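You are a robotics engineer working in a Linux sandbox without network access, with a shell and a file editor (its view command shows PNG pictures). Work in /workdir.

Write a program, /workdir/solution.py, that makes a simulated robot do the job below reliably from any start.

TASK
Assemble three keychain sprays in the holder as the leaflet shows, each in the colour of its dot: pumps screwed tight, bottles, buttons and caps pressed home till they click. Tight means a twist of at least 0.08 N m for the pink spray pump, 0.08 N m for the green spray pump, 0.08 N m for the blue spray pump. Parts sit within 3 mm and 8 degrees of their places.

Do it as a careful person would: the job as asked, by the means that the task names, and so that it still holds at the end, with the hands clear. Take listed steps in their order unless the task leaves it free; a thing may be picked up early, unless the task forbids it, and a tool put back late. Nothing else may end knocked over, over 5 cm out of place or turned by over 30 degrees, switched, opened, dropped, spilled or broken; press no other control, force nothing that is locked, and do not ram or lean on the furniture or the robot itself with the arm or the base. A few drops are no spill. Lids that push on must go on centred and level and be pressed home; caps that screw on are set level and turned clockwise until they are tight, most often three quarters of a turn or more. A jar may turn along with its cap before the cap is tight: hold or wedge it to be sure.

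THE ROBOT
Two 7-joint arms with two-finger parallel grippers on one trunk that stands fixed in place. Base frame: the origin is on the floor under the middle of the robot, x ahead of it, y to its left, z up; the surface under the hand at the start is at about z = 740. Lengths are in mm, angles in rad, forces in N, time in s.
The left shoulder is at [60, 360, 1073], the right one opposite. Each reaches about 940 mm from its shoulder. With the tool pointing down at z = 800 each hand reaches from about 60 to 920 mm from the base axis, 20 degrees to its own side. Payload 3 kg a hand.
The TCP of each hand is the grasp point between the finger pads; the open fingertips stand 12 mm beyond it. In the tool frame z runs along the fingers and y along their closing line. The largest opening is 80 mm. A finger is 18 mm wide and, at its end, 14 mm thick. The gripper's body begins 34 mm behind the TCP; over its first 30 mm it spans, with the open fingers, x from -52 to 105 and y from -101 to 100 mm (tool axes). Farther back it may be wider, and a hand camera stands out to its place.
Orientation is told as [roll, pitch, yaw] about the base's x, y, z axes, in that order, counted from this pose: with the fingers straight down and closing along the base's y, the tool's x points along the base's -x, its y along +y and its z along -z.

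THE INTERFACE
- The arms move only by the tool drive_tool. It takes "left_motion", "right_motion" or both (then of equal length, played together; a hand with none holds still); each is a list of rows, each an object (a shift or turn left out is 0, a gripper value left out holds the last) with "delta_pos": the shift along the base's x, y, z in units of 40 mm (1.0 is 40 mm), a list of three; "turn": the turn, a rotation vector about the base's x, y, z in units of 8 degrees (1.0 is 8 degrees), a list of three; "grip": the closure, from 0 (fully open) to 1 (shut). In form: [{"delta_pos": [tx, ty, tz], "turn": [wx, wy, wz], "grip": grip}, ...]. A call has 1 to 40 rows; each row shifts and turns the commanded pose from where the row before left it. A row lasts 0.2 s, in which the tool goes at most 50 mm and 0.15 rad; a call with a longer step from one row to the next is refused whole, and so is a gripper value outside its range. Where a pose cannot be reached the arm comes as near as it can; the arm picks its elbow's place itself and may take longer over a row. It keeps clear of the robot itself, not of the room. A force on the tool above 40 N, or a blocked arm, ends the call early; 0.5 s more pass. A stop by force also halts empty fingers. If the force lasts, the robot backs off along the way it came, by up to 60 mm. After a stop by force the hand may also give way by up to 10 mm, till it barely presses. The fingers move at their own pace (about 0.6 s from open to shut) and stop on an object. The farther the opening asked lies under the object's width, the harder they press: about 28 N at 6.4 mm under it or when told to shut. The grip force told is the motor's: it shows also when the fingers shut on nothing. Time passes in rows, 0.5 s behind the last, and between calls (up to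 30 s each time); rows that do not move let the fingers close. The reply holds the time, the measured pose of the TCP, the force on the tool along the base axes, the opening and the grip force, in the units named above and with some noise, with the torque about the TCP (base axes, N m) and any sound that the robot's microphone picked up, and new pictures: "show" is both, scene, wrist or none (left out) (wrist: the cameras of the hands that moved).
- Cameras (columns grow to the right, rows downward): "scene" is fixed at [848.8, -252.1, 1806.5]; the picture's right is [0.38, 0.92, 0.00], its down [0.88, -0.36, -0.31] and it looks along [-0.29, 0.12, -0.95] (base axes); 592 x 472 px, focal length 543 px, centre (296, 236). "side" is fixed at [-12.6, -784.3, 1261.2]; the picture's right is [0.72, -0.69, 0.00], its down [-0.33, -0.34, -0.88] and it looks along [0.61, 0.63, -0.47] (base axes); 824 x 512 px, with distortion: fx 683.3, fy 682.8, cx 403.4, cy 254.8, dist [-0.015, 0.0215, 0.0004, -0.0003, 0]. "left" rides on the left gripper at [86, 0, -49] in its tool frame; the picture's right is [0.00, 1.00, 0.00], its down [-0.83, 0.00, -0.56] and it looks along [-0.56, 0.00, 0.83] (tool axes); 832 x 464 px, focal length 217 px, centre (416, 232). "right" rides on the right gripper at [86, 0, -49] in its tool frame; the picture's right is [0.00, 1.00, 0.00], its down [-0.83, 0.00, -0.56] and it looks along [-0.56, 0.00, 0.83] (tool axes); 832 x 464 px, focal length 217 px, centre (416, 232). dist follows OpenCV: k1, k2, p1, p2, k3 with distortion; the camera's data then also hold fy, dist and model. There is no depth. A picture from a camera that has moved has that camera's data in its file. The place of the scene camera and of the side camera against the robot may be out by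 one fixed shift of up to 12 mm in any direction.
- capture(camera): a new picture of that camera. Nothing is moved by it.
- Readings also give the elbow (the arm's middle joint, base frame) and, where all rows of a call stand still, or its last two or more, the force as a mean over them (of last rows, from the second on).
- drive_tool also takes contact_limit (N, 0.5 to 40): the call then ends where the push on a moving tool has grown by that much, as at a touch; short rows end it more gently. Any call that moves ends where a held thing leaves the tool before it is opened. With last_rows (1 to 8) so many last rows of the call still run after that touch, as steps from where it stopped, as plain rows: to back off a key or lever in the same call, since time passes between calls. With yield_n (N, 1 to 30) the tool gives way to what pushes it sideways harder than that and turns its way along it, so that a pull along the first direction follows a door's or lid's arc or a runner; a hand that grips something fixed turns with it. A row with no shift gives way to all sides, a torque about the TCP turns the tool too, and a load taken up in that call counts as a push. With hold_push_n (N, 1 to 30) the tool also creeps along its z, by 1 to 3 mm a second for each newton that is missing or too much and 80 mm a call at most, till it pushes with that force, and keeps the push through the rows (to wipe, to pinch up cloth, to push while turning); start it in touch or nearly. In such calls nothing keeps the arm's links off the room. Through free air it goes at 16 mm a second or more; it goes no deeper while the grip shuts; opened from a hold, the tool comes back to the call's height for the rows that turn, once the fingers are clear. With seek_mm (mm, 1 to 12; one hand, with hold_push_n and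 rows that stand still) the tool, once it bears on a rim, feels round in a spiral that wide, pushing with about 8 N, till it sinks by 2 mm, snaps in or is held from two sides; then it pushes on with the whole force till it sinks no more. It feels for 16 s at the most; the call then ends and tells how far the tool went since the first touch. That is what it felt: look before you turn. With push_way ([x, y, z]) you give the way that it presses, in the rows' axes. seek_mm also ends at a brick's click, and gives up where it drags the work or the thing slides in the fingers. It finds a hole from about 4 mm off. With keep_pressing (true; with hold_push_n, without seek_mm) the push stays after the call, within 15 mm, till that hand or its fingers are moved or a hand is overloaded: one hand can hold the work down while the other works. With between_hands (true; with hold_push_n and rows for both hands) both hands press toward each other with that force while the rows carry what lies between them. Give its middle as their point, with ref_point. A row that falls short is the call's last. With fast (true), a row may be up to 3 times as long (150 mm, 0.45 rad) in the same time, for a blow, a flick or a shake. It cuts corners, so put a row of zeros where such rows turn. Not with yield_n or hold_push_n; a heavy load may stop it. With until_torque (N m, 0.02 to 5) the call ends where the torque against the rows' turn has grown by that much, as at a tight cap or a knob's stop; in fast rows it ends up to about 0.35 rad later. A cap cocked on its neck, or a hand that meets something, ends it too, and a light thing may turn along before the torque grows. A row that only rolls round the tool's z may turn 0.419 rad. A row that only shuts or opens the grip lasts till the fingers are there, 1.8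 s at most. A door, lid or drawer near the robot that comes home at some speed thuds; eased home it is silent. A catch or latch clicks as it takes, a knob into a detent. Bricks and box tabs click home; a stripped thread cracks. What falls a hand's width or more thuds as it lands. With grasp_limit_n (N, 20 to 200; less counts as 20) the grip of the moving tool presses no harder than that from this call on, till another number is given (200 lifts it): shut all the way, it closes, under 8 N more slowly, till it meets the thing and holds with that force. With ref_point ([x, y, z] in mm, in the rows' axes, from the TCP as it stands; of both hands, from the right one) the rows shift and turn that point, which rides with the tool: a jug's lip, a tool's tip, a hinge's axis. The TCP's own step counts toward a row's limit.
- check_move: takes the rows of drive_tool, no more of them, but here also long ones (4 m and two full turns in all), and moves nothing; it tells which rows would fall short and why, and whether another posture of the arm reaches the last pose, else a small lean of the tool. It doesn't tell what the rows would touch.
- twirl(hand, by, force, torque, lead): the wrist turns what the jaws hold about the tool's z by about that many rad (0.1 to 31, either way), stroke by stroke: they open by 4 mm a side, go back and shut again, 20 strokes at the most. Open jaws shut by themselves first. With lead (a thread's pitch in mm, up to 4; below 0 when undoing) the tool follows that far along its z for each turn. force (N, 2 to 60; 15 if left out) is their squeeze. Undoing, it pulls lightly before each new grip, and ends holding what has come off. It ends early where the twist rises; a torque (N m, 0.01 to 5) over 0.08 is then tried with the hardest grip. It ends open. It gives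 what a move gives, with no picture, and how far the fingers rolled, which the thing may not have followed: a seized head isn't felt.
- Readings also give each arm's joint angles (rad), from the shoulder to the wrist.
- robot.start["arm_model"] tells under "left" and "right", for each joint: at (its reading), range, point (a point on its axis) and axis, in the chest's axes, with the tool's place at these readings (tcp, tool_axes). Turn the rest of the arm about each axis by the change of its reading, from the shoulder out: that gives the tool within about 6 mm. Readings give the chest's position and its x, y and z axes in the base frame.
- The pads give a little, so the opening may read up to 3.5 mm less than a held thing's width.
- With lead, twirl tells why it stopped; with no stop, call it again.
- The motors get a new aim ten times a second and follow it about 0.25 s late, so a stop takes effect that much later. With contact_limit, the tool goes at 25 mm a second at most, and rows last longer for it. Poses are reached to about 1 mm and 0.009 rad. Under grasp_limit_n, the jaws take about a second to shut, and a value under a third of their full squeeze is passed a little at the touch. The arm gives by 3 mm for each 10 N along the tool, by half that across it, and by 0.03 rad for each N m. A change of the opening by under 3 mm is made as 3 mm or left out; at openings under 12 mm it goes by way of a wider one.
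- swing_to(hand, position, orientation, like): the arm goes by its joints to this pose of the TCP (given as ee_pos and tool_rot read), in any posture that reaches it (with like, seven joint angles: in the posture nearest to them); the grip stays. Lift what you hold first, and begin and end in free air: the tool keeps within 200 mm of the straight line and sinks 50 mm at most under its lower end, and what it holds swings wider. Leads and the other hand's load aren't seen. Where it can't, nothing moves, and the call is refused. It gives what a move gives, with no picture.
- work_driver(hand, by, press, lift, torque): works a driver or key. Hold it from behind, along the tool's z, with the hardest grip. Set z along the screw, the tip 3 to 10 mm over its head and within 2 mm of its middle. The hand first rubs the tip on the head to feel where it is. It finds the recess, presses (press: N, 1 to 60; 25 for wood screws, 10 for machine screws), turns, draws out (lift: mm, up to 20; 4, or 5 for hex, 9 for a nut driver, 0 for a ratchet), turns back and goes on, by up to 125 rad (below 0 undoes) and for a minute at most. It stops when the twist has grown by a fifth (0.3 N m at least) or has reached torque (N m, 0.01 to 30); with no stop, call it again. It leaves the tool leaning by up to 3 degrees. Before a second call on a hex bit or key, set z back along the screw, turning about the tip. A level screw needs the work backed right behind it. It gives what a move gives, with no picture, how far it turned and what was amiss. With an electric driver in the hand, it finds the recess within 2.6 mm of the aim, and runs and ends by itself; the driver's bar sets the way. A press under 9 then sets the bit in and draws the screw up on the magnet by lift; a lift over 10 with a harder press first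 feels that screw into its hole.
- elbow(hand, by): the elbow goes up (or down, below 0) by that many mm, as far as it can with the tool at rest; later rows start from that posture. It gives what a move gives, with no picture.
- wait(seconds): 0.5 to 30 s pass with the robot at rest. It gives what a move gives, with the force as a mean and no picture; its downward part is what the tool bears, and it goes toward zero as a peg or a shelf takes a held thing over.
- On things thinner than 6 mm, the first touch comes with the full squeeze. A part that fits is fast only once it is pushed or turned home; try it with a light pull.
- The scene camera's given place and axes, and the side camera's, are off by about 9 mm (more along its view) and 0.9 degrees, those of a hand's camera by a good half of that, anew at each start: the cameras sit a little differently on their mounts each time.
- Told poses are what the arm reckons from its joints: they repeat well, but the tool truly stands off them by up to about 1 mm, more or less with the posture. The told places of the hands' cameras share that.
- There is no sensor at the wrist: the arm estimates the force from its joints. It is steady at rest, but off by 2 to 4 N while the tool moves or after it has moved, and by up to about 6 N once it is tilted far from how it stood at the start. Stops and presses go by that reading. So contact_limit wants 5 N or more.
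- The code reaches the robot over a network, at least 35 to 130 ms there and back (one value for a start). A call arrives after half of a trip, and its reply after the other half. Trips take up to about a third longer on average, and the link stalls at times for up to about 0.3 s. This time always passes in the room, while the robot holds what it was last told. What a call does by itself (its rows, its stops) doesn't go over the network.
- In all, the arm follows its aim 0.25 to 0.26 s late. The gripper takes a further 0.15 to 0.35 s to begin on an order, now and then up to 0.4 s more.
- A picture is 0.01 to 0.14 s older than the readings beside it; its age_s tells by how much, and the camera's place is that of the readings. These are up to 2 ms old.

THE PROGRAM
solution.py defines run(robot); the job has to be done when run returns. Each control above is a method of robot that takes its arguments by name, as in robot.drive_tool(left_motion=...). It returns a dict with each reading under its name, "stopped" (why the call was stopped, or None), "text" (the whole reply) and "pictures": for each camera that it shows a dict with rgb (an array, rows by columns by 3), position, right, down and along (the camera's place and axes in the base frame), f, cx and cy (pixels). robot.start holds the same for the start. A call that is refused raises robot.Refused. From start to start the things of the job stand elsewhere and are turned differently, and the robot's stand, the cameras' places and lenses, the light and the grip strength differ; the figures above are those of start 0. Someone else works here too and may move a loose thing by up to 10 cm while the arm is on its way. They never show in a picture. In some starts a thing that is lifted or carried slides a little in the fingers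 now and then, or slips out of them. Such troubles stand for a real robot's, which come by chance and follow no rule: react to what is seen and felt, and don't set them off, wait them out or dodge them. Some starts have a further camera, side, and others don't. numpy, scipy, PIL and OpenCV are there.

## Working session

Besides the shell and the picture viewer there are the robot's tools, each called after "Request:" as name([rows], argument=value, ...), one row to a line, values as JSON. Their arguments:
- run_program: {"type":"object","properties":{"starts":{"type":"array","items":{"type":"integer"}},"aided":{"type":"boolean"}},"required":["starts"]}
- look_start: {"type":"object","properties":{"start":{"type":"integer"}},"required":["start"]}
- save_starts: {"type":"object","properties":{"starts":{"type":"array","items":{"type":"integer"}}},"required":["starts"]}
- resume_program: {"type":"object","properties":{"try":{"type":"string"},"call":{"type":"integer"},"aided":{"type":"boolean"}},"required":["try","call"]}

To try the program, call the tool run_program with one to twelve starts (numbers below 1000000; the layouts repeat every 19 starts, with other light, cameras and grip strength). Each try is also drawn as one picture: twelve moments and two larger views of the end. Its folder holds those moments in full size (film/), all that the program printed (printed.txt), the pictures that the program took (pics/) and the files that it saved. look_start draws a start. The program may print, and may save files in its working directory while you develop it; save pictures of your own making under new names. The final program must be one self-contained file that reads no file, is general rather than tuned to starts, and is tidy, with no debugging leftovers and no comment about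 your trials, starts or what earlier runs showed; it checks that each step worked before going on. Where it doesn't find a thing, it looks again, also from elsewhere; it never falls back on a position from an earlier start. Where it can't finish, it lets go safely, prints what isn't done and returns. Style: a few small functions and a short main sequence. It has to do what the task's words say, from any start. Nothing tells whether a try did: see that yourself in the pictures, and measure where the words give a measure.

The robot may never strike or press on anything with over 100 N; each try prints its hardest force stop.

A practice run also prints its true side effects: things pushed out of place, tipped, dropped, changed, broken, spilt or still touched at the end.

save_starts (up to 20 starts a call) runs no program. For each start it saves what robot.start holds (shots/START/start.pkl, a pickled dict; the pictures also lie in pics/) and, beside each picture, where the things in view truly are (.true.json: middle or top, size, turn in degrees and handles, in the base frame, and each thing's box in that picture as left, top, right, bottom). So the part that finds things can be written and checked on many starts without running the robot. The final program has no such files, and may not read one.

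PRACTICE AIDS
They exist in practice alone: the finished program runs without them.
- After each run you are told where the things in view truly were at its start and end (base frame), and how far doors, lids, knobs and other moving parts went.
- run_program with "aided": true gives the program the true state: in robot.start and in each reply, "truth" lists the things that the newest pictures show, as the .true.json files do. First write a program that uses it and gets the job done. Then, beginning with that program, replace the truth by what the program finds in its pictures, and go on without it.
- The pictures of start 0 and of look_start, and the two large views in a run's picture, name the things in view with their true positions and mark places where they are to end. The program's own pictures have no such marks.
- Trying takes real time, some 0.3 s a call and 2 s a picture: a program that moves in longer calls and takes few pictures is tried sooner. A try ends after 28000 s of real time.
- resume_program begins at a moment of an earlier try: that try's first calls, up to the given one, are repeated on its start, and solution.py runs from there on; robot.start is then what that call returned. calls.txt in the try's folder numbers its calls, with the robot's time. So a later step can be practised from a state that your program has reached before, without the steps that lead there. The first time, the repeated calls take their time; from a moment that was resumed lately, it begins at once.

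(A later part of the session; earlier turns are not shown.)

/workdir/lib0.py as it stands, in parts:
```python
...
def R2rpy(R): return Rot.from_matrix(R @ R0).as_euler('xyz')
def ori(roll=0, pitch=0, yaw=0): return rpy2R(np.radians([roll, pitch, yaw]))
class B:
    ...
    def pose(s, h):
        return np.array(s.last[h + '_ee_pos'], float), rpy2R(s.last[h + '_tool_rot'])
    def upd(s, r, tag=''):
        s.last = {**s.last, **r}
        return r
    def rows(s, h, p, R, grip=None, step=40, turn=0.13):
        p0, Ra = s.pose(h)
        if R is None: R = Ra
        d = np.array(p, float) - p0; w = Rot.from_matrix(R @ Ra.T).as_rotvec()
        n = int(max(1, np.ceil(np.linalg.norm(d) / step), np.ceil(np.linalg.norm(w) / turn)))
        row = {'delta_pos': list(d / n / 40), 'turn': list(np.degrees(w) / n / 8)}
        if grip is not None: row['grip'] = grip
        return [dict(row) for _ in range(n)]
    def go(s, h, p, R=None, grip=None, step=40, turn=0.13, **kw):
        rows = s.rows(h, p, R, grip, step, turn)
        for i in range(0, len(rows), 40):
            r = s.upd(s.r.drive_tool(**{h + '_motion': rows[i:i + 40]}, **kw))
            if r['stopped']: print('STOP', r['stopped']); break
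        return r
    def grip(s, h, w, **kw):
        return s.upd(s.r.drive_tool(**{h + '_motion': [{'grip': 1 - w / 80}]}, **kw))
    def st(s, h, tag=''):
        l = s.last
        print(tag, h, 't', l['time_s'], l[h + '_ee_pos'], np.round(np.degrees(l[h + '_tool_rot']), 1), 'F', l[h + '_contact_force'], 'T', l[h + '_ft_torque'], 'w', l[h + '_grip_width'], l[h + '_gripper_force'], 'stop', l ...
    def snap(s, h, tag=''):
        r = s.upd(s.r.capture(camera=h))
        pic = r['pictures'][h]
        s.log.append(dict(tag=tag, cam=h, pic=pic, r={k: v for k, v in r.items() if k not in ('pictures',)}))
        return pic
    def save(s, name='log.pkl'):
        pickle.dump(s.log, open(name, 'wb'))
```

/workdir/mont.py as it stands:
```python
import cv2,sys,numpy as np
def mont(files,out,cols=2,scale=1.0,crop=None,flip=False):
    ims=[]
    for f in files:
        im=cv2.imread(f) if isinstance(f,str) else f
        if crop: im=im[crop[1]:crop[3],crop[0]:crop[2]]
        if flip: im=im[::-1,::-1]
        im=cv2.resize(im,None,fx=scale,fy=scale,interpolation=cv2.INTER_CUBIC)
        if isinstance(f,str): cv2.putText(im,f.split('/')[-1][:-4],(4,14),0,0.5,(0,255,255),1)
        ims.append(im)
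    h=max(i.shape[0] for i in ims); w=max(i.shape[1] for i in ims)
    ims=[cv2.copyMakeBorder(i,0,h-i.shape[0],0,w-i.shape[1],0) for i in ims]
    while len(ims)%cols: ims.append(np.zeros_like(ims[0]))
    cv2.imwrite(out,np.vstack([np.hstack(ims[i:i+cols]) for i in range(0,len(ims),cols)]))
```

View /workdir/v/a.png

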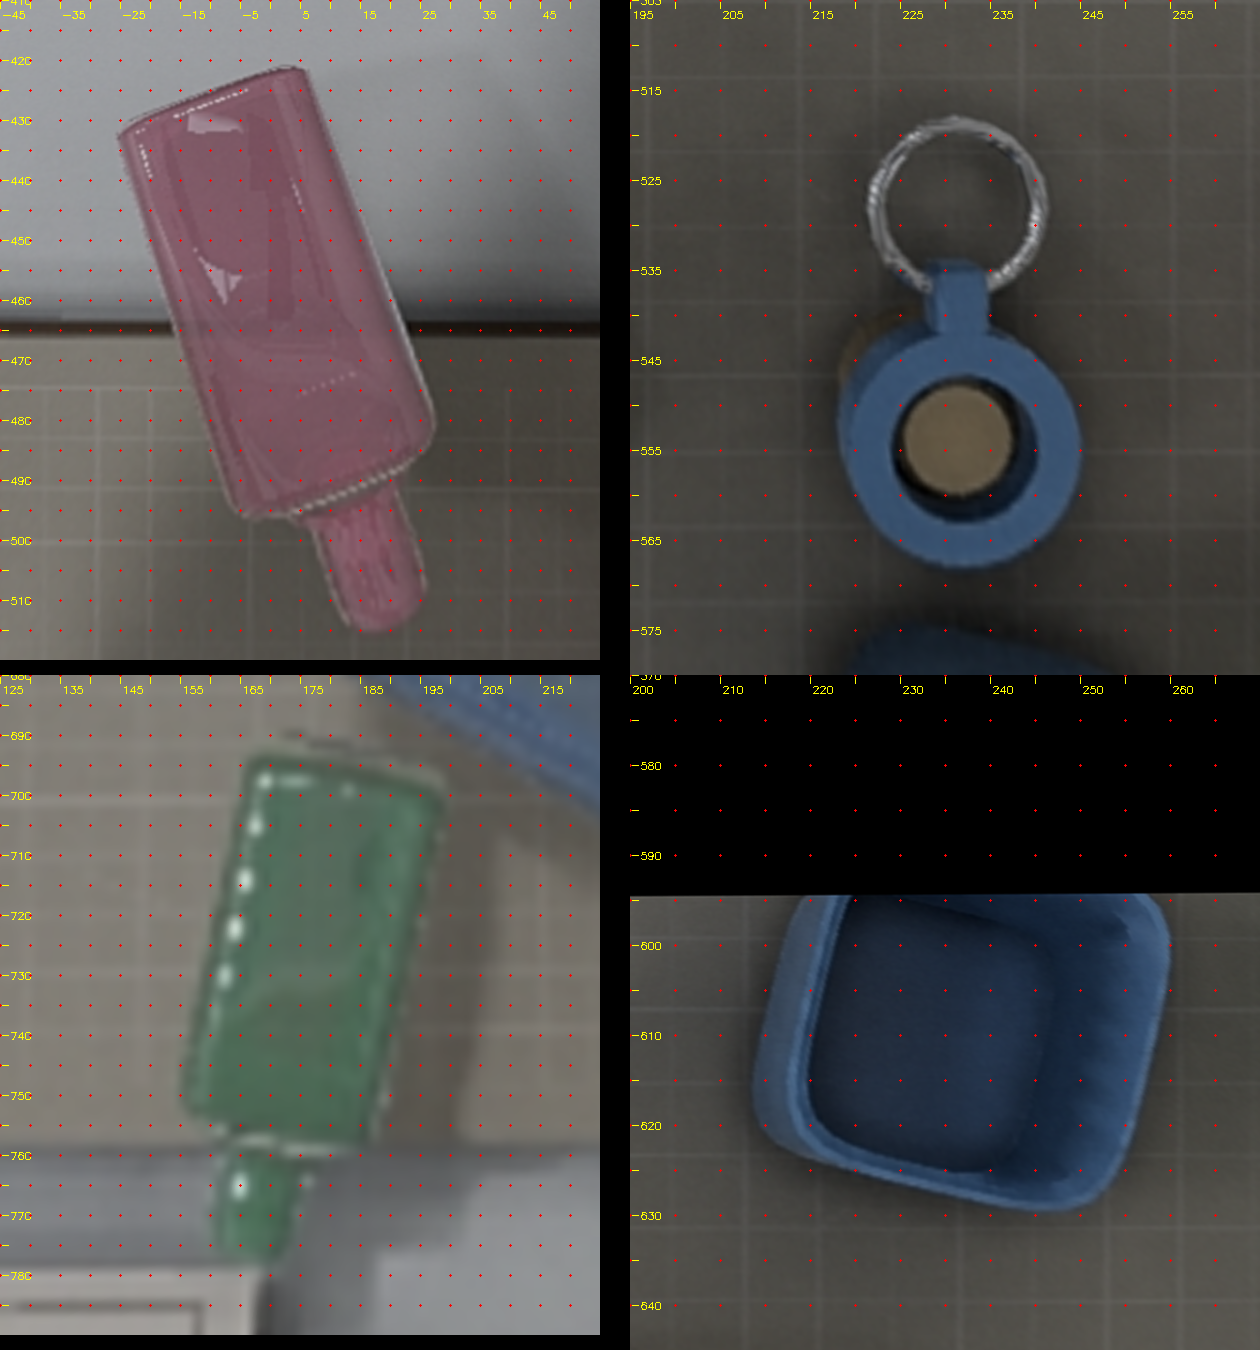

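```bash
cd /workdir
cat >> lib0.py <<'E'
def unit(v): v = np.array(v, float); return v / np.linalg.norm(v)
def frame(x, z):
    z = unit(z); x = unit(np.array(x) - z * np.dot(x, z)); return np.stack([x, np.cross(z, x), z], 1)
def tr(b, *names):
    for t in b.last.get('truth', []):
        if any(n in t['name'] for n in names): print('    TRUE', t['name'], t['centre'], t['yaw'], t['tilt'])
def extra(r):
    print('    >', [l for l in r['text'].split('\n') if not l.startswith(('left', 'right', 'chest', 'time'))])
def meet(A):
    s = 1 if A == 'left' else -1
    a = unit([0, -s, 1])
    return a, frame(-a, [0, -s, -1]), frame([-1, 0, 0], -a)
E
cat > body.py <<'E'
def run(robot):
    b = B(robot); L, R_ = 'left', 'right'
    for y, z in ((20, 905), (80, 835)):
        R = ori(0, -27, 0); tgt = np.array([788 + (z - 745) * 0.587, y, z]); al = R @ [-0.56, 0, 0.828]
        b.go(L, tgt - al * 115 - R @ [86, 0, -49], R); b.st(L); b.snap(L, 'leaf')
    b.go(L, [554, 93, 830], ori(0, 0, 30), grip=1 - 54 / 80)
    b.go(L, [554, 93, 774]); b.st(L, 'at bumper')
    b.grip(L, 0); b.st(L, 'gripped'); b.snap(L, 'bumper held')
    b.go(L, [554, 93, 815]); b.go(L, [640.7, 36.8, 800], ori()); b.st(L); b.snap(L, 'bumper over'); tr(b, 'pink bottle b')
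    extra(b.go(L, [640.7, 36.8, 770], ori(), contact_limit=8)); b.st(L, 'down'); tr(b, 'pink bottle b')
    b.grip(L, 54); b.go(L, [640.7, 36.8, 850]); b.snap(L, 'bumper in'); tr(b, 'pink bottle b')
    a = np.array([0.936, 0.315, 0.156]); RA = frame(-a, np.array([0, 0, -1]) + a * a[2])
    g = np.array([465, 3, 764]) - a * 27.5 - RA[:, 2] * 3
    b.go(L, g + [0, 0, 70], RA); b.go(L, g, RA); b.grip(L, 0); b.st(L, 'bottle gripped')
    b.go(L, g + [0, 0, 120], RA)
    a, RA, RB = meet(L); foot = np.array([560, 20, 900.])
    b.go(L, foot + 14 * a - 3 * RA[:, 2], RA); b.st(L, 'meet')
    b.go(R_, foot + 130 * a, RB, grip=1 - 48 / 80); b.st(R_); b.snap(R_, 'before take'); b.snap(L, 'before take'); tr(b, 'pink mini')
    b.go(R_, foot + 51 * a, RB, step=20); b.st(R_); b.grip(R_, 0); b.st(R_, 'B gripped'); b.st(L); b.snap('side', 'handover')
    b.grip(L, 50); b.st(R_); b.go(L, foot + 14 * a - 80 * RA[:, 2], RA); b.snap(R_, 'bottle held'); tr(b, 'pink mini')
    b.go(L, [555, 301, 900], ori())
    b.go(R_, [641, 35.8, 860], ori()); b.go(R_, [641, 35.8, 835], ori()); b.st(R_); b.snap(R_, 'bottle over'); tr(b, 'pink mini')
    extra(b.go(R_, [641, 35.8, 795], ori(), contact_limit=6)); b.st(R_, 'touch'); b.snap(R_, 'touch'); tr(b, 'pink mini', 'pink bottle b')
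    p = b.pose(R_)[0]
    for i in range(6):
        r = b.upd(robot.drive_tool(right_motion=[{'delta_pos': [0, 0, -2 / 40]}])); b.st(R_, 'press'); extra(r)
        if abs(r['right_contact_force'][2]) > 30: break
    b.grip(R_, 50); b.go(R_, [641, 35.8, 900], ori()); b.snap(R_, 'bottle in'); tr(b, 'pink mini', 'pink bottle b')
    b.go(R_, [556, -400, 900], ori())
    b.go(L, [555, 301, 800], ori(), grip=0.5); b.go(L, [555, 301, 772.3], ori()); b.grip(L, 0); b.st(L, 'collar')
    b.go(L, [555, 301, 870], ori()); b.go(L, [640.7, 36.8, 860], ori()); b.st(L); b.snap(L, 'collar over'); tr(b, 'pink key')
    extra(b.go(L, [640.7, 36.8, 820], ori(), contact_limit=6)); b.st(L, 'collar down')
    b.grip(L, 40); b.go(L, [640.7, 36.8, 880], ori()); b.snap(L, 'collar on'); tr(b, 'pink key')
    b.save()
E
cat lib0.py body.py > solution.py
```

```text
(no output)
```

Request:
run_program(starts=[0], aided=true)

```text
start 0: the program ran to its end; ended at 71 s after 55 calls; force stops 0; side effects: pressed on wallx+ with the arm or base; picture: runs/004_start0/film.png
truly, at the start (base frame, mm): pink bottle bumper middle [554.0, 93.0, 759.0], turned -150.0 degrees; pink key ring collar middle [543.0, 301.0, 762.0], turned 180.0 degrees; green bottle bumper middle [605.0, 328.0, 759.0], turned -78.0 degrees; green key ring collar middle [543.0, 161.0, 762.0], turned -180.0 degrees; blue bottle bumper middle [608.0, 238.0, 759.0], turned -13.0 degrees; blue key ring collar middle [543.0, 231.0, 762.0], turned 180.0 degrees; pink mini bottle middle [465.0, 3.0, 764.0], turned -180.0 degrees; pink spray pump middle [556.0, -564.0, 751.0], turned -139.0 degrees; pink spray button middle [559.0, -159.0, 754.0], turned -73.0 degrees; pink dust cap middle [636.0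, -436.0, 760.0], turned 125.0 degrees; green mini bottle middle [735.0, 175.0, 765.0], turned -11.0 degrees; green spray pump middle [758.0, -6.0, 760.0], turned -66.0 degrees; green spray button middle [716.0, -453.0, 746.0], turned 178.0 degrees; green dust cap middle [484.0, -381.0, 760.0], turned 144.0 degrees; blue mini bottle middle [682.0, 221.0, 765.0], turned 57.0 degrees; blue spray pump middle [778.0, -345.0, 760.0], turned -47.0 degrees
truly, at the end (base frame, mm): pink bottle bumper middle [641.0, 36.0, 769.0], turned 180.0 degrees; pink key ring collar middle [543.0, 301.0, 762.0], turned -180.0 degrees; green bottle bumper middle [605.0, 328.0, 759.0], turned -78.0 degrees; green key ring collar middle [543.0, 161.0, 762.0], turned -180.0 degrees; blue bottle bumper middle [608.0, 238.0, 759.0], turned -13.0 degrees; blue key ring collar middle [543.0, 231.0, 762.0], turned -180.0 degrees; pink mini bottle middle [540.0, -46.0, 768.0], turned 177.0 degrees; pink spray pump middle [556.0, -564.0, 751.0], turned -139.0 degrees; pink spray button middle [559.0, -159.0, 754.0], turned -73.0 degrees; pink dust cap middle [636.0, -436.0, 760.0], turned 125.0 degrees; green mini bottle middle [735.0, 175.0, 765.0], turned -11.0 degrees; green spray pump middle [756.0, -7.0, 760.0], turned -150.0 degrees; green spray button middle [716.0, -453.0, 746.0], turned 178.0 degrees; green dust cap middle [484.0, -381.0, 760.0], turned 144.0 degrees; blue mini bottle middle [682.0, 221.0, 765.0], turned 57.0 degrees; blue spray pump middle [777.0, -347.0, 760.0], turned -133.0 degrees
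.3  1.4] F [0.3, -0.3, 3.0] T [0.07, 0.12, 0.02] w 0.0 22.1 stop None {}
    > ['the left forearm leant on something, up to 175 N', 'hardest press of base, trunk or arm so far: 258 N', 'stops so far: 7']
press right t 44.5 [604.4, -15.1, 921.5] [32.6 -1.2  1.3] F [0.8, -2.0, 3.8] T [0.23, 0.14, 0.01] w 0.0 21.9 stop None {}
    > ['the left forearm leant on something, up to 11 N', 'hardest press of base, trunk or arm so far: 258 N', 'stops so far: 7']
press right t 45.3 [605.1, -15.3, 919.3] [32.7 -1.2  1.3] F [1.2, -3.2, 6.3] T [0.36, 0.22, 0.05] w 0.0 22.3 stop None {}
    > ['the left forearm leant on something, up to 12 N', 'hardest press of base, trunk or arm so far: 258 N', 'stops so far: 7']
press right t 46.1 [605.6, -15.3, 916.9] [32.6 -1.1  1.2] F [1.3, -2.3, 3.9] T [0.26, 0.18, -0.02] w 0.0 22.0 stop None {}
    > ['the left forearm leant on something, up to 12 N', 'hardest press of base, trunk or arm so far: 258 N', 'stops so far: 7']
press right t 46.9 [605.4, -14.9, 915.9] [32.6 -0.9  1.2] F [1.8, -1.8, 5.6] T [0.21, 0.29, -0.01] w 0.0 22.1 stop None {}
    > ['the left forearm leant on something, up to 9 N', 'hardest press of base, trunk or arm so far: 258 N', 'stops so far: 7']
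press right t 47.7 [605.3, -15.0, 914.9] [32.6 -0.8  1.2] F [1.8, -1.8, 8.0] T [0.14, 0.46, 0.02] w 0.0 22.3 stop None {}
    > ['the left forearm leant on something, up to 5 N', 'hardest press of base, trunk or arm so far: 258 N', 'stops so far: 7']
STOP stopped in row 2 (left hand): the arm was blocked (hand on the other arm); the commanded pose is now the measured one
    TRUE pink bottle bumper [641.0, 36.0, 769.0] 180.0 0
    TRUE pink mini bottle [540.0, -46.0, 768.0] 177.0 90
STOP stopped in row 2 (left hand): the arm was blocked (forearm on something outside); the commanded pose is now the measured one
STOP stopped in row 3 (left hand): the arm was blocked; the commanded pose is now the measured one
collar left t 59.5 [500.2, -34.2, 945.6] [-25.2 -50.7 -44.9] F [-1.2, 1.9, -0.6] T [-0.2, -0.01, 0.17] w 0.0 20.6 stop None {}
 left t 65.8 [640.9, 39.4, 860.3] [0.3 0.  0. ] F [-0.8, -0.9, 0.1] T [-0.03, -0.08, -0.04] w 0.0 20.6 stop None {}
    TRUE pink key ring collar [543.0, 301.0, 762.0] -180.0 0
    > ['hardest press of base, trunk or arm so far: 258 N', 'stops so far: 10']
collar down left t 68.9 [640.9, 35.6, 819.9] [0.3 0.  0. ] F [-0.7, 1.7, 0.6] T [-0.15, -0.03, 0.01] w 0.0 20.0 stop None {}
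    TRUE pink key ring collar [543.0, 301.0, 762.0] -180.0 0
```

```bash
cd /workdir; cat runs/004_start0/printed.txt | cut -c1-220
```

```text
 left t 3.1 [876.6, 22.3, 956.7] [  0.  -26.6   0.1] F [0.2, 2.0, 0.5] T [-0.28, 0.04, -0.15] w 80.0 0.1 stop None {}
 left t 4.8 [838.7, 79.3, 885.6] [ -0.1 -27.1   0.1] F [-0.5, 0.1, -0.1] T [-0.08, -0.09, 0.04] w 80.0 0.0 stop None {}
at bumper left t 8.1 [553.7, 93.0, 773.9] [ 0.2 -0.1 29.7] F [-1.1, -0.4, -0.6] T [0.0, -0.08, -0.09] w 54.1 0.0 stop None {}
gripped left t 9.3 [553.6, 93.2, 773.2] [ 0.2 -0.1 29.7] F [-1.2, -0.6, -0.6] T [0.01, -0.1, -0.1] w 38.9 27.8 stop None {}
 left t 11.8 [641.1, 36.1, 800.0] [-0.3 -0.1 -0.1] F [-1.7, -0.4, -1.4] T [-0.01, -0.18, 0.0] w 38.9 27.8 stop None {}
    TRUE pink bottle bumper [641.0, 36.0, 786.0] 180.0 1
STOP stopped in row 1 (left hand): the force on the tool changed by as much as was asked; the commanded pose now lies on the row's line, as far along as the tool got
    > ["stopped in row 1 (left hand): the force on the tool changed by as much as was asked; the commanded pose now lies on the row's line, as far along as the tool got"]
down left t 13.6 [640.5, 36.6, 783.6] [-0.4 -0.1  0.1] F [-0.1, 0.8, -0.1] T [-0.26, -0.04, 0.03] w 38.9 27.6 stop stopped in row 1 (left hand): the force on the tool changed by as much as was asked; the commanded pose n
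    TRUE pink bottle bumper [641.0, 37.0, 769.0] 180.0 0
    TRUE pink bottle bumper [641.0, 36.0, 769.0] 180.0 0
bottle gripped left t 20.7 [439.6, -5.8, 762.5] [ 0.  -9.  18.3] F [-2.2, 1.7, 0.4] T [-0.15, -0.27, -0.05] w 32.2 27.5 stop None {}
STOP stopped in row 16 (left hand): the arm was blocked (forearm on something outside); the commanded pose is now the measured one
meet left t 25.7 [543.2, 6.8, 909.0] [ -5.4 -40.2 -72.1] F [-2.6, -3.3, -0.7] T [0.18, -0.26, 0.21] w 32.2 27.6 stop stopped in row 16 (left hand): the arm was blocked (forearm on something outside); the commanded pose i
 right t 27.8 [560.0, -71.8, 991.9] [45.2 -0.1  0.2] F [-0.4, -2.4, 2.8] T [-0.13, 0.02, 0.01] w 48.1 0.0 stop None {}
    TRUE pink mini bottle [550.0, -14.0, 924.0] 98.0 50
STOP stopped in row 4 (left hand): the arm was blocked (forearm on something outside); the commanded pose is now the measured one
 right t 29.6 [561.0, -26.8, 945.2] [44.6  0.2 -0.2] F [-0.1, -1.2, 3.1] T [-0.34, -0.05, -0.08] w 48.1 0.3 stop stopped in row 4 (left hand): the arm was blocked (forearm on something outside); the commanded pose is now
B gripped right t 30.8 [563.5, -35.0, 947.0] [44.2  0.2 -0.7] F [2.6, -10.2, 6.5] T [0.01, -0.11, -0.05] w 14.5 28.2 stop stopped in row 1 (left hand): the arm was blocked (forearm on something outside); the commanded po
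 left t 30.8 [541.3, 10.5, 905.6] [ -6.1 -40.  -70.9] F [-2.5, 8.4, -6.7] T [-0.01, 0.02, 0.19] w 32.2 27.0 stop stopped in row 1 (left hand): the arm was blocked (forearm on something outside); the commanded pose is now
 right t 32.1 [561.7, -28.8, 944.4] [44.3  0.2 -0.4] F [1.4, -0.7, 1.0] T [0.04, -0.06, 0.11] w 14.0 27.9 stop None {}
STOP stopped in row 2 (left hand): the arm was blocked (forearm on something outside); the commanded pose is now the measured one
    TRUE pink mini bottle [546.0, -3.0, 918.0] 100.0 46
STOP stopped in row 2 (left hand): the arm was blocked; the commanded pose is now the measured one
STOP stopped in row 5 (left hand): the arm was blocked (forearm on something outside); the commanded pose is now the measured one
STOP stopped in row 2 (left hand): the arm was blocked (forearm on something outside); the commanded pose is now the measured one
 right t 39.4 [599.6, -18.3, 918.2] [28.1 -0.5  0.5] F [-2.2, -19.4, 10.2] T [2.28, -0.12, 0.56] w 0.0 22.1 stop stopped in row 2 (left hand): the arm was blocked (forearm on something outside); the commanded pose is now
    TRUE pink mini bottle [540.0, -46.0, 768.0] 177.0 90
STOP stopped in row 1 (right hand): the force on the tool changed by as much as was asked (hand on the other arm); the commanded pose now lies on the row's line, as far along as the tool got
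    > ['the left forearm leant on something, up to 268 N', 'hardest press of base, trunk or arm so far: 258 N', 'stops so far: 7', "stopped in row 1 (right hand): the force on the tool changed by as much as was asked (ha
touch right t 41.7 [601.5, -21.0, 927.3] [32.6 -1.7  1.4] F [0.4, -9.3, 7.7] T [1.06, 0.16, 0.04] w 0.0 22.1 stop stopped in row 1 (right hand): the force on the tool changed by as much as was asked (hand on the other ar
    TRUE pink bottle bumper [641.0, 36.0, 769.0] 180.0 0
    TRUE pink mini bottle [540.0, -46.0, 768.0] 177.0 90
press right t 43.7 [604.4, -15.2, 922.9] [32.4 -1.3  1.4] F [0.3, -0.3, 3.0] T [0.07, 0.12, 0.02] w 0.0 22.1 stop None {}
    > ['the left forearm leant on something, up to 175 N', 'hardest press of base, trunk or arm so far: 258 N', 'stops so far: 7']
press right t 44.5 [604.4, -15.1, 921.5] [32.6 -1.2  1.3] F [0.8, -2.0, 3.8] T [0.23, 0.14, 0.01] w 0.0 21.9 stop None {}
    > ['the left forearm leant on something, up to 11 N', 'hardest press of base, trunk or arm so far: 258 N', 'stops so far: 7']
press right t 45.3 [605.1, -15.3, 919.3] [32.7 -1.2  1.3] F [1.2, -3.2, 6.3] T [0.36, 0.22, 0.05] w 0.0 22.3 stop None {}
    > ['the left forearm leant on something, up to 12 N', 'hardest press of base, trunk or arm so far: 258 N', 'stops so far: 7']
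press right t 46.1 [605.6, -15.3, 916.9] [32.6 -1.1  1.2] F [1.3, -2.3, 3.9] T [0.26, 0.18, -0.02] w 0.0 22.0 stop None {}
    > ['the left forearm leant on something, up to 12 N', 'hardest press of base, trunk or arm so far: 258 N', 'stops so far: 7']
press right t 46.9 [605.4, -14.9, 915.9] [32.6 -0.9  1.2] F [1.8, -1.8, 5.6] T [0.21, 0.29, -0.01] w 0.0 22.1 stop None {}
    > ['the left forearm leant on something, up to 9 N', 'hardest press of base, trunk or arm so far: 258 N', 'stops so far: 7']
press right t 47.7 [605.3, -15.0, 914.9] [32.6 -0.8  1.2] F [1.8, -1.8, 8.0] T [0.14, 0.46, 0.02] w 0.0 22.3 stop None {}
    > ['the left forearm leant on something, up to 5 N', 'hardest press of base, trunk or arm so far: 258 N', 'stops so far: 7']
STOP stopped in row 2 (left hand): the arm was blocked (hand on the other arm); the commanded pose is now the measured one
    TRUE pink bottle bumper [641.0, 36.0, 769.0] 180.0 0
    TRUE pink mini bottle [540.0, -46.0, 768.0] 177.0 90
STOP stopped in row 2 (left hand): the arm was blocked (forearm on something outside); the commanded pose is now the measured one
STOP stopped in row 3 (left hand): the arm was blocked; the commanded pose is now the measured one
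collar left t 59.5 [500.2, -34.2, 945.6] [-25.2 -50.7 -44.9] F [-1.2, 1.9, -0.6] T [-0.2, -0.01, 0.17] w 0.0 20.6 stop None {}
 left t 65.8 [640.9, 39.4, 860.3] [0.3 0.  0. ] F [-0.8, -0.9, 0.1] T [-0.03, -0.08, -0.04] w 0.0 20.6 stop None {}
    TRUE pink key ring collar [543.0, 301.0, 762.0] -180.0 0
    > ['hardest press of base, trunk or arm so far: 258 N', 'stops so far: 10']
collar down left t 68.9 [640.9, 35.6, 819.9] [0.3 0.  0. ] F [-0.7, 1.7, 0.6] T [-0.15, -0.03, 0.01] w 0.0 20.0 stop None {}
    TRUE pink key ring collar [543.0, 301.0, 762.0] -180.0 0
```

```bash
cd /workdir
cat >> lib0.py <<'E'
def skew(v):
    return np.array([[0, -v[2], v[1]], [v[2], 0, -v[0]], [-v[1], v[0], 0]])
class Kin:
    def __init__(s, start, h):
        m = start['arm_model'][h]; C = np.array(start['chest axes']).T; c = np.array(start['chest position'])
        s.at = np.array(m['at']); s.lo, s.hi = np.array(m['range']).T
        s.pt = np.array(m['point']) @ C.T + c; s.ax = np.array([unit(a) for a in m['axis']]) @ C.T
        s.tcp = C @ m['tcp'] + c; s.R = C @ np.array(m['tool_axes']).T
        s.K = np.array([skew(a) for a in s.ax]); s.K2 = s.K @ s.K
    def fk(s, q):
        q = np.atleast_2d(q); n = len(q); d = q - s.at
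        R = np.broadcast_to(np.eye(3), (n, 3, 3)); t = np.zeros((n, 3)); P = []; A = []
        for j in range(7):
            P.append(R @ s.pt[j] + t); A.append(R @ s.ax[j])
            R = R @ (np.eye(3) + np.sin(d[:, j, None, None]) * s.K[j] + (1 - np.cos(d[:, j, None, None])) * s.K2[j])
            t = P[-1] - R @ s.pt[j]
        return R @ s.tcp + t, R @ s.R, np.stack(P, 1), np.stack(A, 1)
    def ik(s, p, R, q, it=60):
        q = np.array(np.atleast_2d(q), float)
        for _ in range(it):
            t, M, P, A = s.fk(q)
            e = np.concatenate([(p - t) / 300, Rot.from_matrix(R @ M.transpose(0, 2, 1)).as_rotvec()], 1)
            J = np.concatenate([np.cross(A, t[:, None] - P) / 300, A], 2)
            dq = (J @ np.linalg.solve(J.transpose(0, 2, 1) @ J + 1e-3 * np.eye(6), e[..., None]))[..., 0]
            dq *= np.minimum(1, 0.4 / (np.abs(dq).max(1, keepdims=True) + 1e-9))
            q = np.clip(q + dq, s.lo + 0.1, s.hi - 0.1)
        return q, np.linalg.norm(e, axis=1) < 2e-3
    def best(s, p, R, q0):
        seeds = q0 + np.random.default_rng(0).normal(size=(200, 7)) * [.5, .3, .5, .3, 1, .5, 1.5]
        q, ok = s.ik(p, R, np.clip(seeds, s.lo, s.hi)); q = q[ok]
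        el = s.fk(q)[2][:, 3]
        cost = (np.square((q - (s.lo + s.hi) / 2) / (s.hi - s.lo) * 2) ** 3).sum(1) + 0.05 * np.square(q - q0).sum(1) + np.square(np.maximum(el[:, 1] - 380, 0) / 30)
        return q[np.argmin(cost)]
def swing(b, h, p, R):
    k = Kin(b.r.start, h); q0 = np.array(b.last[h + '_joint angles'])
    q = k.best(np.array(p, float), R, q0); t0 = b.last['time_s']
    r = b.upd(b.r.swing_to(hand=h, position=list(map(float, p)), orientation=list(R2rpy(R)), like=list(q)))
    print('SWING', h, 'dt %.1f' % (r['time_s'] - t0), 'dq %.2f' % np.abs(q - q0).max(), np.round(q, 2), 'got', np.round(r[h + '_joint angles'], 2), 'el', r[h + '_elbow'], 'err', np.round(np.array(r[h + '_ee_pos']) - p, 1)); extra(r)
    return r
def jq(b, h): print('    q', b.last[h + '_joint angles'], 'el', b.last[h + '_elbow'], 'fk err', np.round(Kin(b.r.start, h).fk(b.last[h + '_joint angles'])[0][0] - b.last[h + '_ee_pos'], 1))
E
python3 - <<'E'
import pickle,time
from lib0 import *
np.set_printoptions(precision=2,suppress=True,linewidth=200)
d=pickle.load(open('shots/0/start.pkl','rb'))
k=Kin(d,'left')
print(k.fk([-1.075, -1.3, 1.859, 2.227, 2.133, 0.169, -0.661])[:3])
for h,name,p,R in [('left','A45',[560,20,950],meet('left')[1]),('left','B45',[560,20,950],meet('right')[2]),('right','A45',[560,20,950],meet('right')[1]),('right','B45',[560,20,950],meet('left')[2]),
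   ('right','A90',[560,0,950],frame([0,0,-1],[0,1,0])),('right','B90',[560,0,950],frame([-1,0,0],[0,1,0])),('right','B90b',[560,0,950],frame([1,0,0],[0,1,0])),('left','A90',[560,0,950],frame([0,0,-1],[0,-1,0])),('left','B90',[560,0,950],frame([-1,0,0],[0,-1,0]))]:
    k=Kin(d,h); t=time.time(); q=k.best(np.array(p,float),R,k.at); print(h,name,q,k.fk(q)[2][0,3:5].ravel(),time.time()-t)
E
python3 -c "
from mont import *
mont(['runs/004_start0/pics/'+f for f in sorted(__import__('os').listdir('runs/004_start0/pics')) if f.endswith('png')][4:6],'v/a.png',1,2.4,(80,0,760,320),True)"
```

```text
(array([[559.35,  60.73, 948.86]]), array([[[-0.5 ,  0.  ,  0.86],
        [ 0.  ,  1.  , -0.  ],
        [-0.86,  0.  , -0.5 ]]]), array([[[  60.  ,  360.1 , 1072.9 ],
        [  60.  ,  360.1 , 1072.9 ],
        [ -84.83,   92.27, 1157.43],
        [ -18.24,   49.16, 1134.83],
        [ 345.42,    6.89,  992.6 ],
        [ 345.42,    6.89,  992.6 ],
        [ 472.84,   60.71,  999.02]]]))
left A45 [ 0.09  0.28  0.42  2.17  1.13  0.64 -2.01] [ 215.57  312.32 1356.02  480.39  139.82 1122.83] 0.08226728439331055
left B45 [ 0.22  0.27  0.29  2.16  1.16  0.67 -0.46] [ 210.87  303.14 1356.86  480.98  138.85 1123.8 ] 0.0851583480834961
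right A45 [-0.63  0.82  1.23  2.2  -0.09  0.28 -1.16] [ 307.49 -444.23 1268.65  479.46 -151.42 1071.27] 0.08296370506286621
right B45 [ 0.18  0.33  0.41  2.11  1.13  0.59 -0.39] [ 224.76 -297.43 1347.91  478.53 -102.77 1119.93] 0.08499455451965332
right A90 [-0.08  0.52  0.43  2.13  1.74  1.24 -2.67] [ 283.18 -342.84 1310.76  519.78 -206.96 1028.23] 0.11774301528930664
right B90 [-0.18  0.54  0.54  2.13  1.7   1.2  -1.1 ] [ 287.8  -357.68 1306.95  520.23 -206.96 1028.51] 0.0786750316619873Traceback (most recent call last):
  File "<stdin>", line 9, in <module>
  File "/workdir/lib0.py", line 85, in best
    return q[np.argmin(cost)]
             ~~~~~~~~~^^^^^^
    return _wrapfunc(a, 'argmin', axis=axis, out=out, **kwds)
    return bound(*args, **kwds)
ValueError: attempt to get argmin of an empty sequence
```

View /workdir/v/a.png

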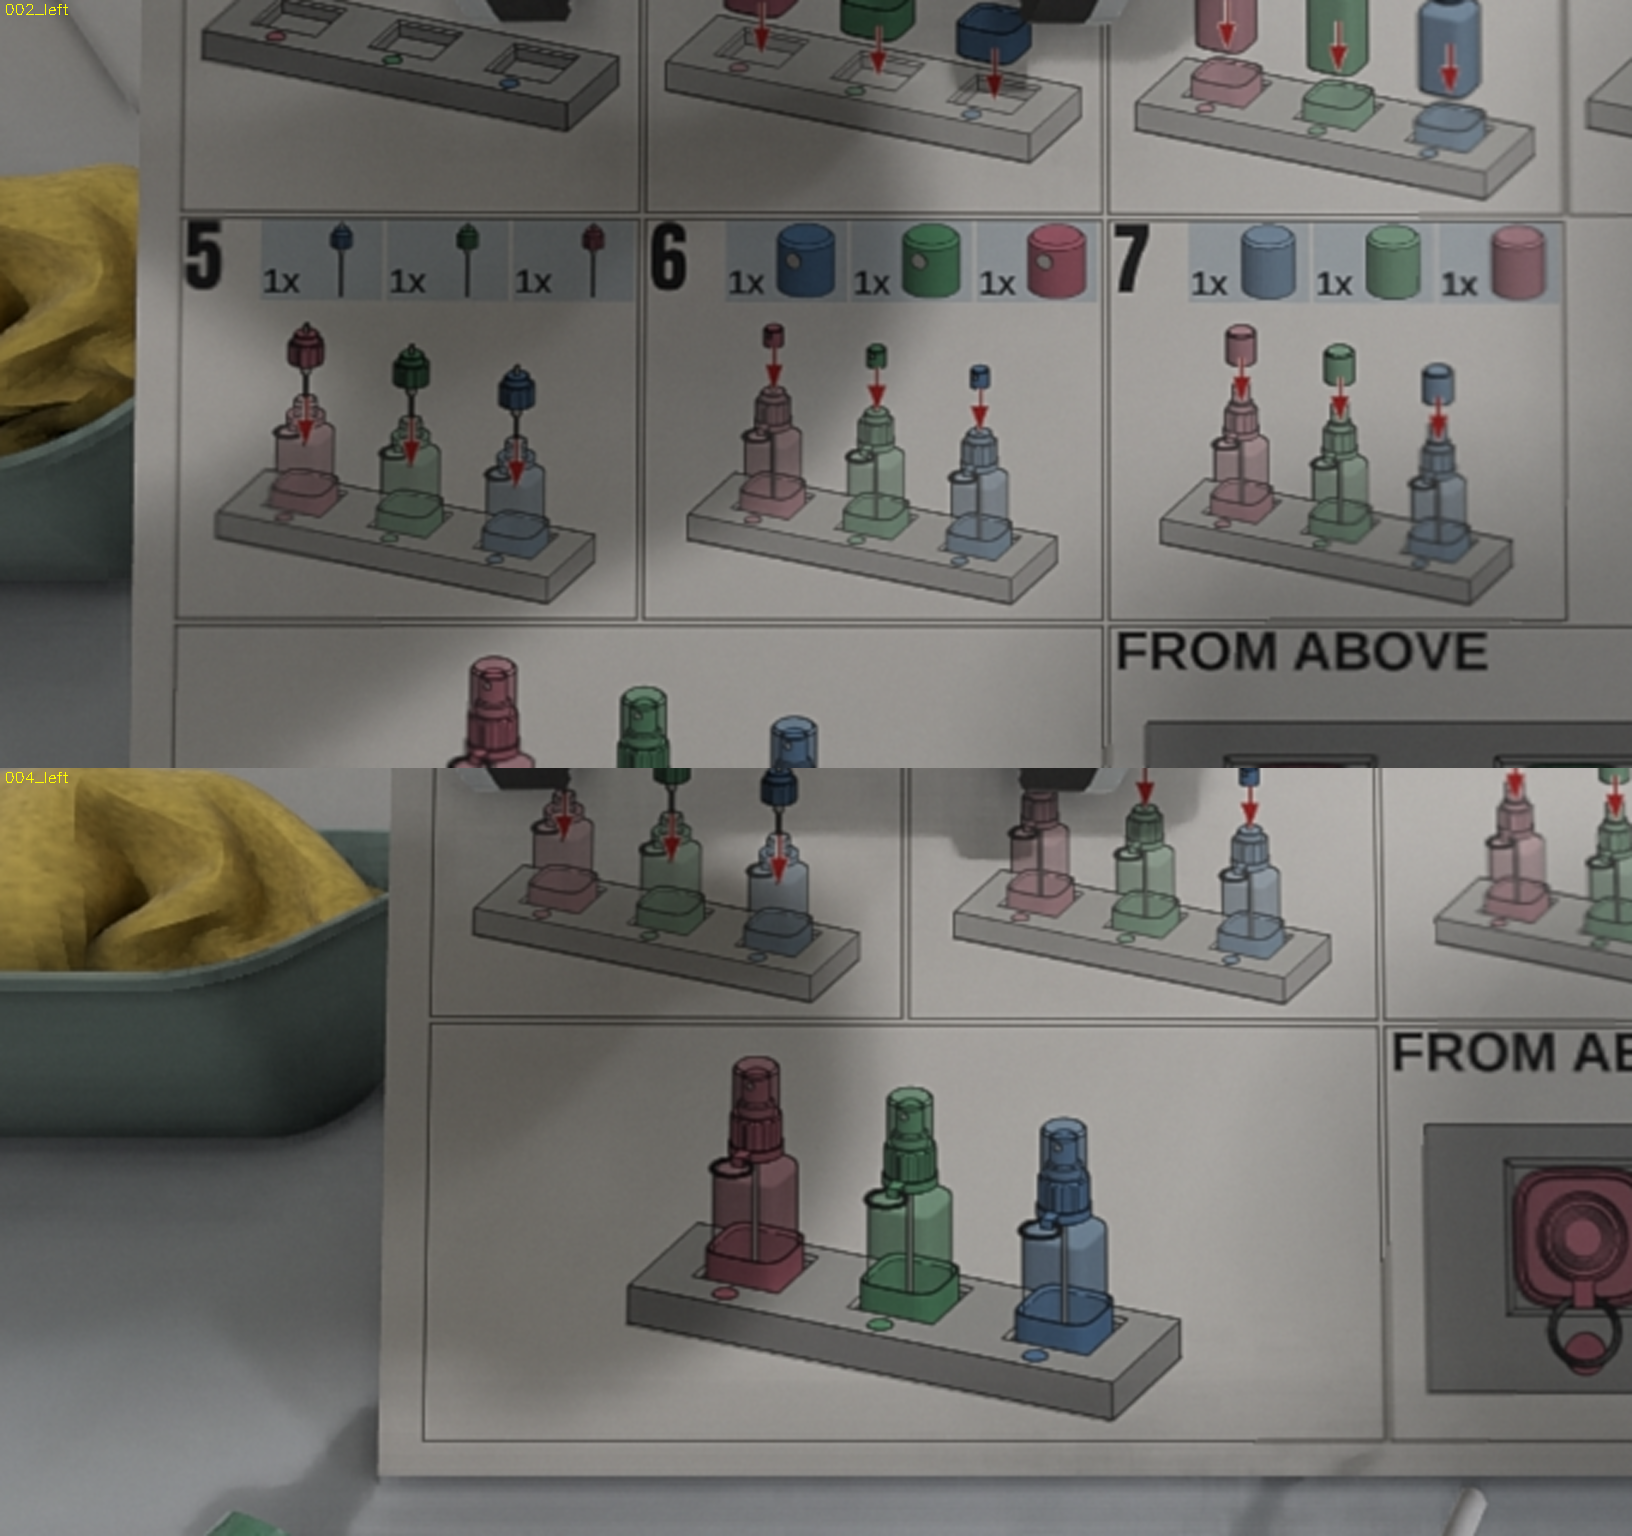

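```bash
cd /workdir
python3 - <<'E'
s=open('lib0.py').read()
s=s.replace("if r['stopped']: print('STOP', r['stopped']); break","if r['stopped']:\n                print('STOP', r['stopped'][:110])\n                if 'blocked' in r['stopped']: s.save(); raise SystemExit\n                break")
s=s.replace("'stop', l['stopped'],","")
s=s.replace("""    print('    >', [l for l in r['text'].split('\\n') if not l.startswith(('left', 'right', 'chest', 'time'))])""","""    x = [l[:300] for l in r['text'].split('\\n') if not l.startswith(('left', 'right', 'chest', 'time', 'stopped in'))]
    if x: print('    >', x)""")
open('lib0.py','w').write(s)
E
cat > body.py <<'E'
def run(robot):
    b = B(robot); L, R_ = 'left', 'right'
    swing(b, L, [554, 93, 830], ori(0, 0, 30))
    b.go(L, [554, 93, 774], grip=1 - 60 / 80); jq(b, L)
    b.grip(L, 0)
    b.go(L, [554, 93, 815]); b.go(L, [640.7, 36.8, 795], ori()); jq(b, L)
    extra(b.go(L, [640.7, 36.8, 770], ori(), contact_limit=8))
    b.grip(L, 54); b.go(L, [640.7, 36.8, 850]); tr(b, 'pink bottle b')
    a = np.array([0.936, 0.315, 0.156]); RA = frame(-a, np.array([0, 0, -1]) + a * a[2])
    g = np.array([465, 3, 764]) - a * 27.5 - RA[:, 2] * 3
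    swing(b, L, g + [0, 0, 70], RA); b.go(L, g, RA); jq(b, L); b.grip(L, 0); b.st(L, 'bottle gripped')
    b.go(L, g + [0, 0, 120], RA); jq(b, L)
    a, RA, RB = meet(L); foot = np.array([560, 20, 900.])
    print(robot.check_move(left_motion=b.rows(L, foot + 14 * a - 3 * RA[:, 2], RA)))
    swing(b, L, foot + 14 * a - 3 * RA[:, 2], RA); b.st(L, 'meet')
    b.grip(R_, 48); swing(b, R_, foot + 130 * a, RB); b.st(R_); b.snap(R_, 'before take'); b.snap(L, 'before take'); tr(b, 'pink mini')
    b.go(R_, foot + 51 * a, RB, step=20); jq(b, R_); b.grip(R_, 0); b.st(R_, 'B gripped'); b.st(L); b.snap('side', 'handover')
    b.grip(L, 50); b.st(R_); b.go(L, foot + 14 * a - 80 * RA[:, 2], RA); jq(b, L); b.snap(R_, 'bottle held'); tr(b, 'pink mini')
    swing(b, L, [555, 301, 900], ori())
    swing(b, R_, [641, 35.8, 880], ori()); b.go(R_, [641, 35.8, 835], ori()); b.st(R_); b.snap(R_, 'bottle over'); tr(b, 'pink mini')
    extra(b.go(R_, [641, 35.8, 795], ori(), contact_limit=6)); b.st(R_, 'touch'); b.snap(R_, 'touch'); tr(b, 'pink mini', 'pink bottle b')
    for i in range(7):
        r = b.upd(robot.drive_tool(right_motion=[{'delta_pos': [0, 0, -2 / 40]}])); b.st(R_, 'press'); extra(r); tr(b, 'pink mini')
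        if abs(r['right_contact_force'][2]) > 30: break
    print(r.keys())
    b.grip(R_, 50); b.go(R_, [641, 35.8, 900], ori()); b.snap(R_, 'bottle in'); tr(b, 'pink mini', 'pink bottle b')
    b.go(R_, [556, -400, 900], ori())
    b.go(L, [555, 301, 800], ori(), grip=0.5); b.go(L, [555, 301, 772.3], ori()); b.grip(L, 0); b.st(L, 'collar')
    b.go(L, [555, 301, 870], ori()); b.go(L, [640.7, 36.8, 860], ori()); b.st(L); b.snap(L, 'collar over'); tr(b, 'pink key')
    extra(b.go(L, [640.7, 36.8, 820], ori(), contact_limit=6)); b.st(L, 'collar down')
    b.grip(L, 40); b.go(L, [640.7, 36.8, 880], ori()); b.snap(L, 'collar on'); tr(b, 'pink key')
    b.save()
E
cat lib0.py body.py > solution.py
```

```text
(no output)
```

Request:
run_program(starts=[0], aided=true)

```text
start 0: the program ran to its end; ended at 64 s after 51 calls; force stops 0; side effects: none; picture: runs/005_start0/film.png
truly, at the start (base frame, mm): pink bottle bumper middle [554.0, 93.0, 759.0], turned -150.0 degrees; pink key ring collar middle [543.0, 301.0, 762.0], turned 180.0 degrees; green bottle bumper middle [605.0, 328.0, 759.0], turned -78.0 degrees; green key ring collar middle [543.0, 161.0, 762.0], turned -180.0 degrees; blue bottle bumper middle [608.0, 238.0, 759.0], turned -13.0 degrees; blue key ring collar middle [543.0, 231.0, 762.0], turned 180.0 degrees; pink mini bottle middle [465.0, 3.0, 764.0], turned -180.0 degrees; pink spray pump middle [556.0, -564.0, 751.0], turned -139.0 degrees; pink spray button middle [559.0, -159.0, 754.0], turned -73.0 degrees; pink dust cap middle [636.0, -436.0, 760.0], turned 125.0 degrees; green mini bottle middle [735.0, 175.0, 765.0], turned -11.0 degrees; green spray pump middle [758.0, -6.0, 760.0], turned -66.0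 degrees; green spray button middle [716.0, -453.0, 746.0], turned 178.0 degrees; green dust cap middle [484.0, -381.0, 760.0], turned 144.0 degrees; blue mini bottle middle [682.0, 221.0, 765.0], turned 57.0 degrees; blue spray pump middle [778.0, -345.0, 760.0], turned -47.0 degrees
truly, at the end (base frame, mm): pink bottle bumper middle [641.0, 36.0, 769.0], turned -180.0 degrees; pink key ring collar middle [629.0, 37.0, 830.0], turned 180.0 degrees; green bottle bumper middle [605.0, 328.0, 759.0], turned -78.0 degrees; green key ring collar middle [543.0, 161.0, 762.0], turned -180.0 degrees; blue bottle bumper middle [608.0, 238.0, 759.0], turned -13.0 degrees; blue key ring collar middle [543.0, 231.0, 762.0], turned -180.0 degrees; pink mini bottle middle [641.0, 36.0, 802.0], turned 90.0 degrees; pink spray pump middle [556.0, -564.0, 751.0], turned -139.0 degrees; pink spray button middle [559.0, -159.0, 754.0], turned -73.0 degrees; pink dust cap middle [636.0, -436.0, 760.0], turned 125.0 degrees; green mini bottle middle [735.0, 175.0, 765.0], turned -11.0 degrees; green spray pump middle [756.0, -7.0, 760.0], turned -150.0 degrees; green spray button middle [716.0, -453.0, 746.0], turned 178.0 degrees; green dust cap middle [484.0, -381.0, 760.0], turned 144.0 degrees; blue mini bottle middle [682.0, 221.0, 765.0], turned 56.0 degrees; blue spray pump middle [777.0, -347.0, 760.0], turned -133.0 degrees
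0.7, 1.0, 2.8] T [-0.18, 0.12, 0.05] w 33.8 27.7 {}
    TRUE pink bottle bumper [641.0, 36.0, 769.0] -179.0 0
    TRUE pink mini bottle [641.0, 36.0, 804.0] 91.0 0
press right t 41.6 [641.3, 35.9, 812.3] [ 0.1 -0.1  0. ] F [0.1, 1.2, 5.5] T [-0.21, 0.16, 0.05] w 33.8 27.8 {}
    TRUE pink mini bottle [641.0, 36.0, 803.0] 91.0 0
press right t 42.4 [641.5, 35.8, 812.2] [ 0.2 -0.2  0.1] F [0.4, 1.0, 9.1] T [-0.27, 0.11, 0.06] w 33.8 28.2 {}
    TRUE pink mini bottle [641.0, 36.0, 803.0] 91.0 0
press right t 43.2 [641.4, 36.2, 812.1] [ 0.2 -0.4  0. ] F [1.2, 1.8, 10.4] T [-0.09, 0.06, 0.04] w 33.8 28.2 {}
    TRUE pink mini bottle [642.0, 36.0, 803.0] 91.0 0
press right t 44.0 [641.6, 36.5, 812.0] [ 0.2 -0.3  0. ] F [-2.2, 0.5, 15.5] T [-0.17, 0.34, 0.02] w 33.8 27.9 {}
    TRUE pink mini bottle [642.0, 36.0, 803.0] 91.0 0
press right t 44.8 [641.8, 36.8, 811.6] [ 0.2 -0.3  0. ] F [-3.0, -1.5, 18.9] T [-0.29, 0.15, -0.02] w 33.8 28.1 {}
    TRUE pink mini bottle [642.0, 37.0, 803.0] 91.0 0
press right t 45.6 [641.6, 36.6, 810.6] [ 0.1 -0.3  0. ] F [-3.1, -0.1, 18.1] T [-0.28, 0.03, 0.0] w 33.6 27.5 {}
    > ['heard: snap']
    TRUE pink mini bottle [642.0, 36.0, 802.0] 91.0 0
press right t 46.4 [641.8, 36.8, 810.5] [ 0.1 -0.3 -0.1] F [-4.6, -2.0, 22.5] T [-0.31, 0.13, 0.0] w 33.6 28.1 {}
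    TRUE pink mini bottle [642.0, 37.0, 802.0] 90.0 0
dict_keys(['stopped', 'text', 'time_s', 'left_ee_pos', 'left_tool_rot', 'left_contact_force', 'left_ft_torque', 'left_grip_width', 'left_gripper_force', 'left_joint angles', 'left_elbow', 'right_ee_pos', 'right_tool_rot', 'right_contact_force', 'right_ft_torque', 'right_grip_width', 'right_gripper_force', 'right_joint angles', 'right_elbow', "right joints allow a turn about the tool's z of", 'chest position', 'chest axes', 'truth', 'pictures'])
    TRUE pink bottle bumper [641.0, 36.0, 769.0] -180.0 0
    TRUE pink mini bottle [641.0, 36.0, 802.0] 90.0 0
collar left t 56.0 [555.1, 301.5, 771.8] [-0.1  0.   0.1] F [-0.2, 1.1, 0.1] T [-0.13, -0.02, -0.04] w 24.8 27.8 {}
 left t 59.2 [641.0, 36.8, 860.5] [ 0.4 -0.2 -0.4] F [-1.3, -1.5, -0.3] T [0.14, -0.19, -0.08] w 24.8 27.7 {}
    TRUE pink key ring collar [629.0, 36.0, 852.0] 180.0 1
STOP stopped in row 2 (left hand): the force on the tool changed by as much as was asked; the commanded pose now li
collar down left t 61.2 [641.5, 36.6, 838.4] [-0.1 -0.1 -0.3] F [-3.0, 1.1, 0.8] T [-0.12, -0.44, -0.03] w 24.8 28.0 {}
    TRUE pink key ring collar [629.0, 37.0, 830.0] 180.0 0
```

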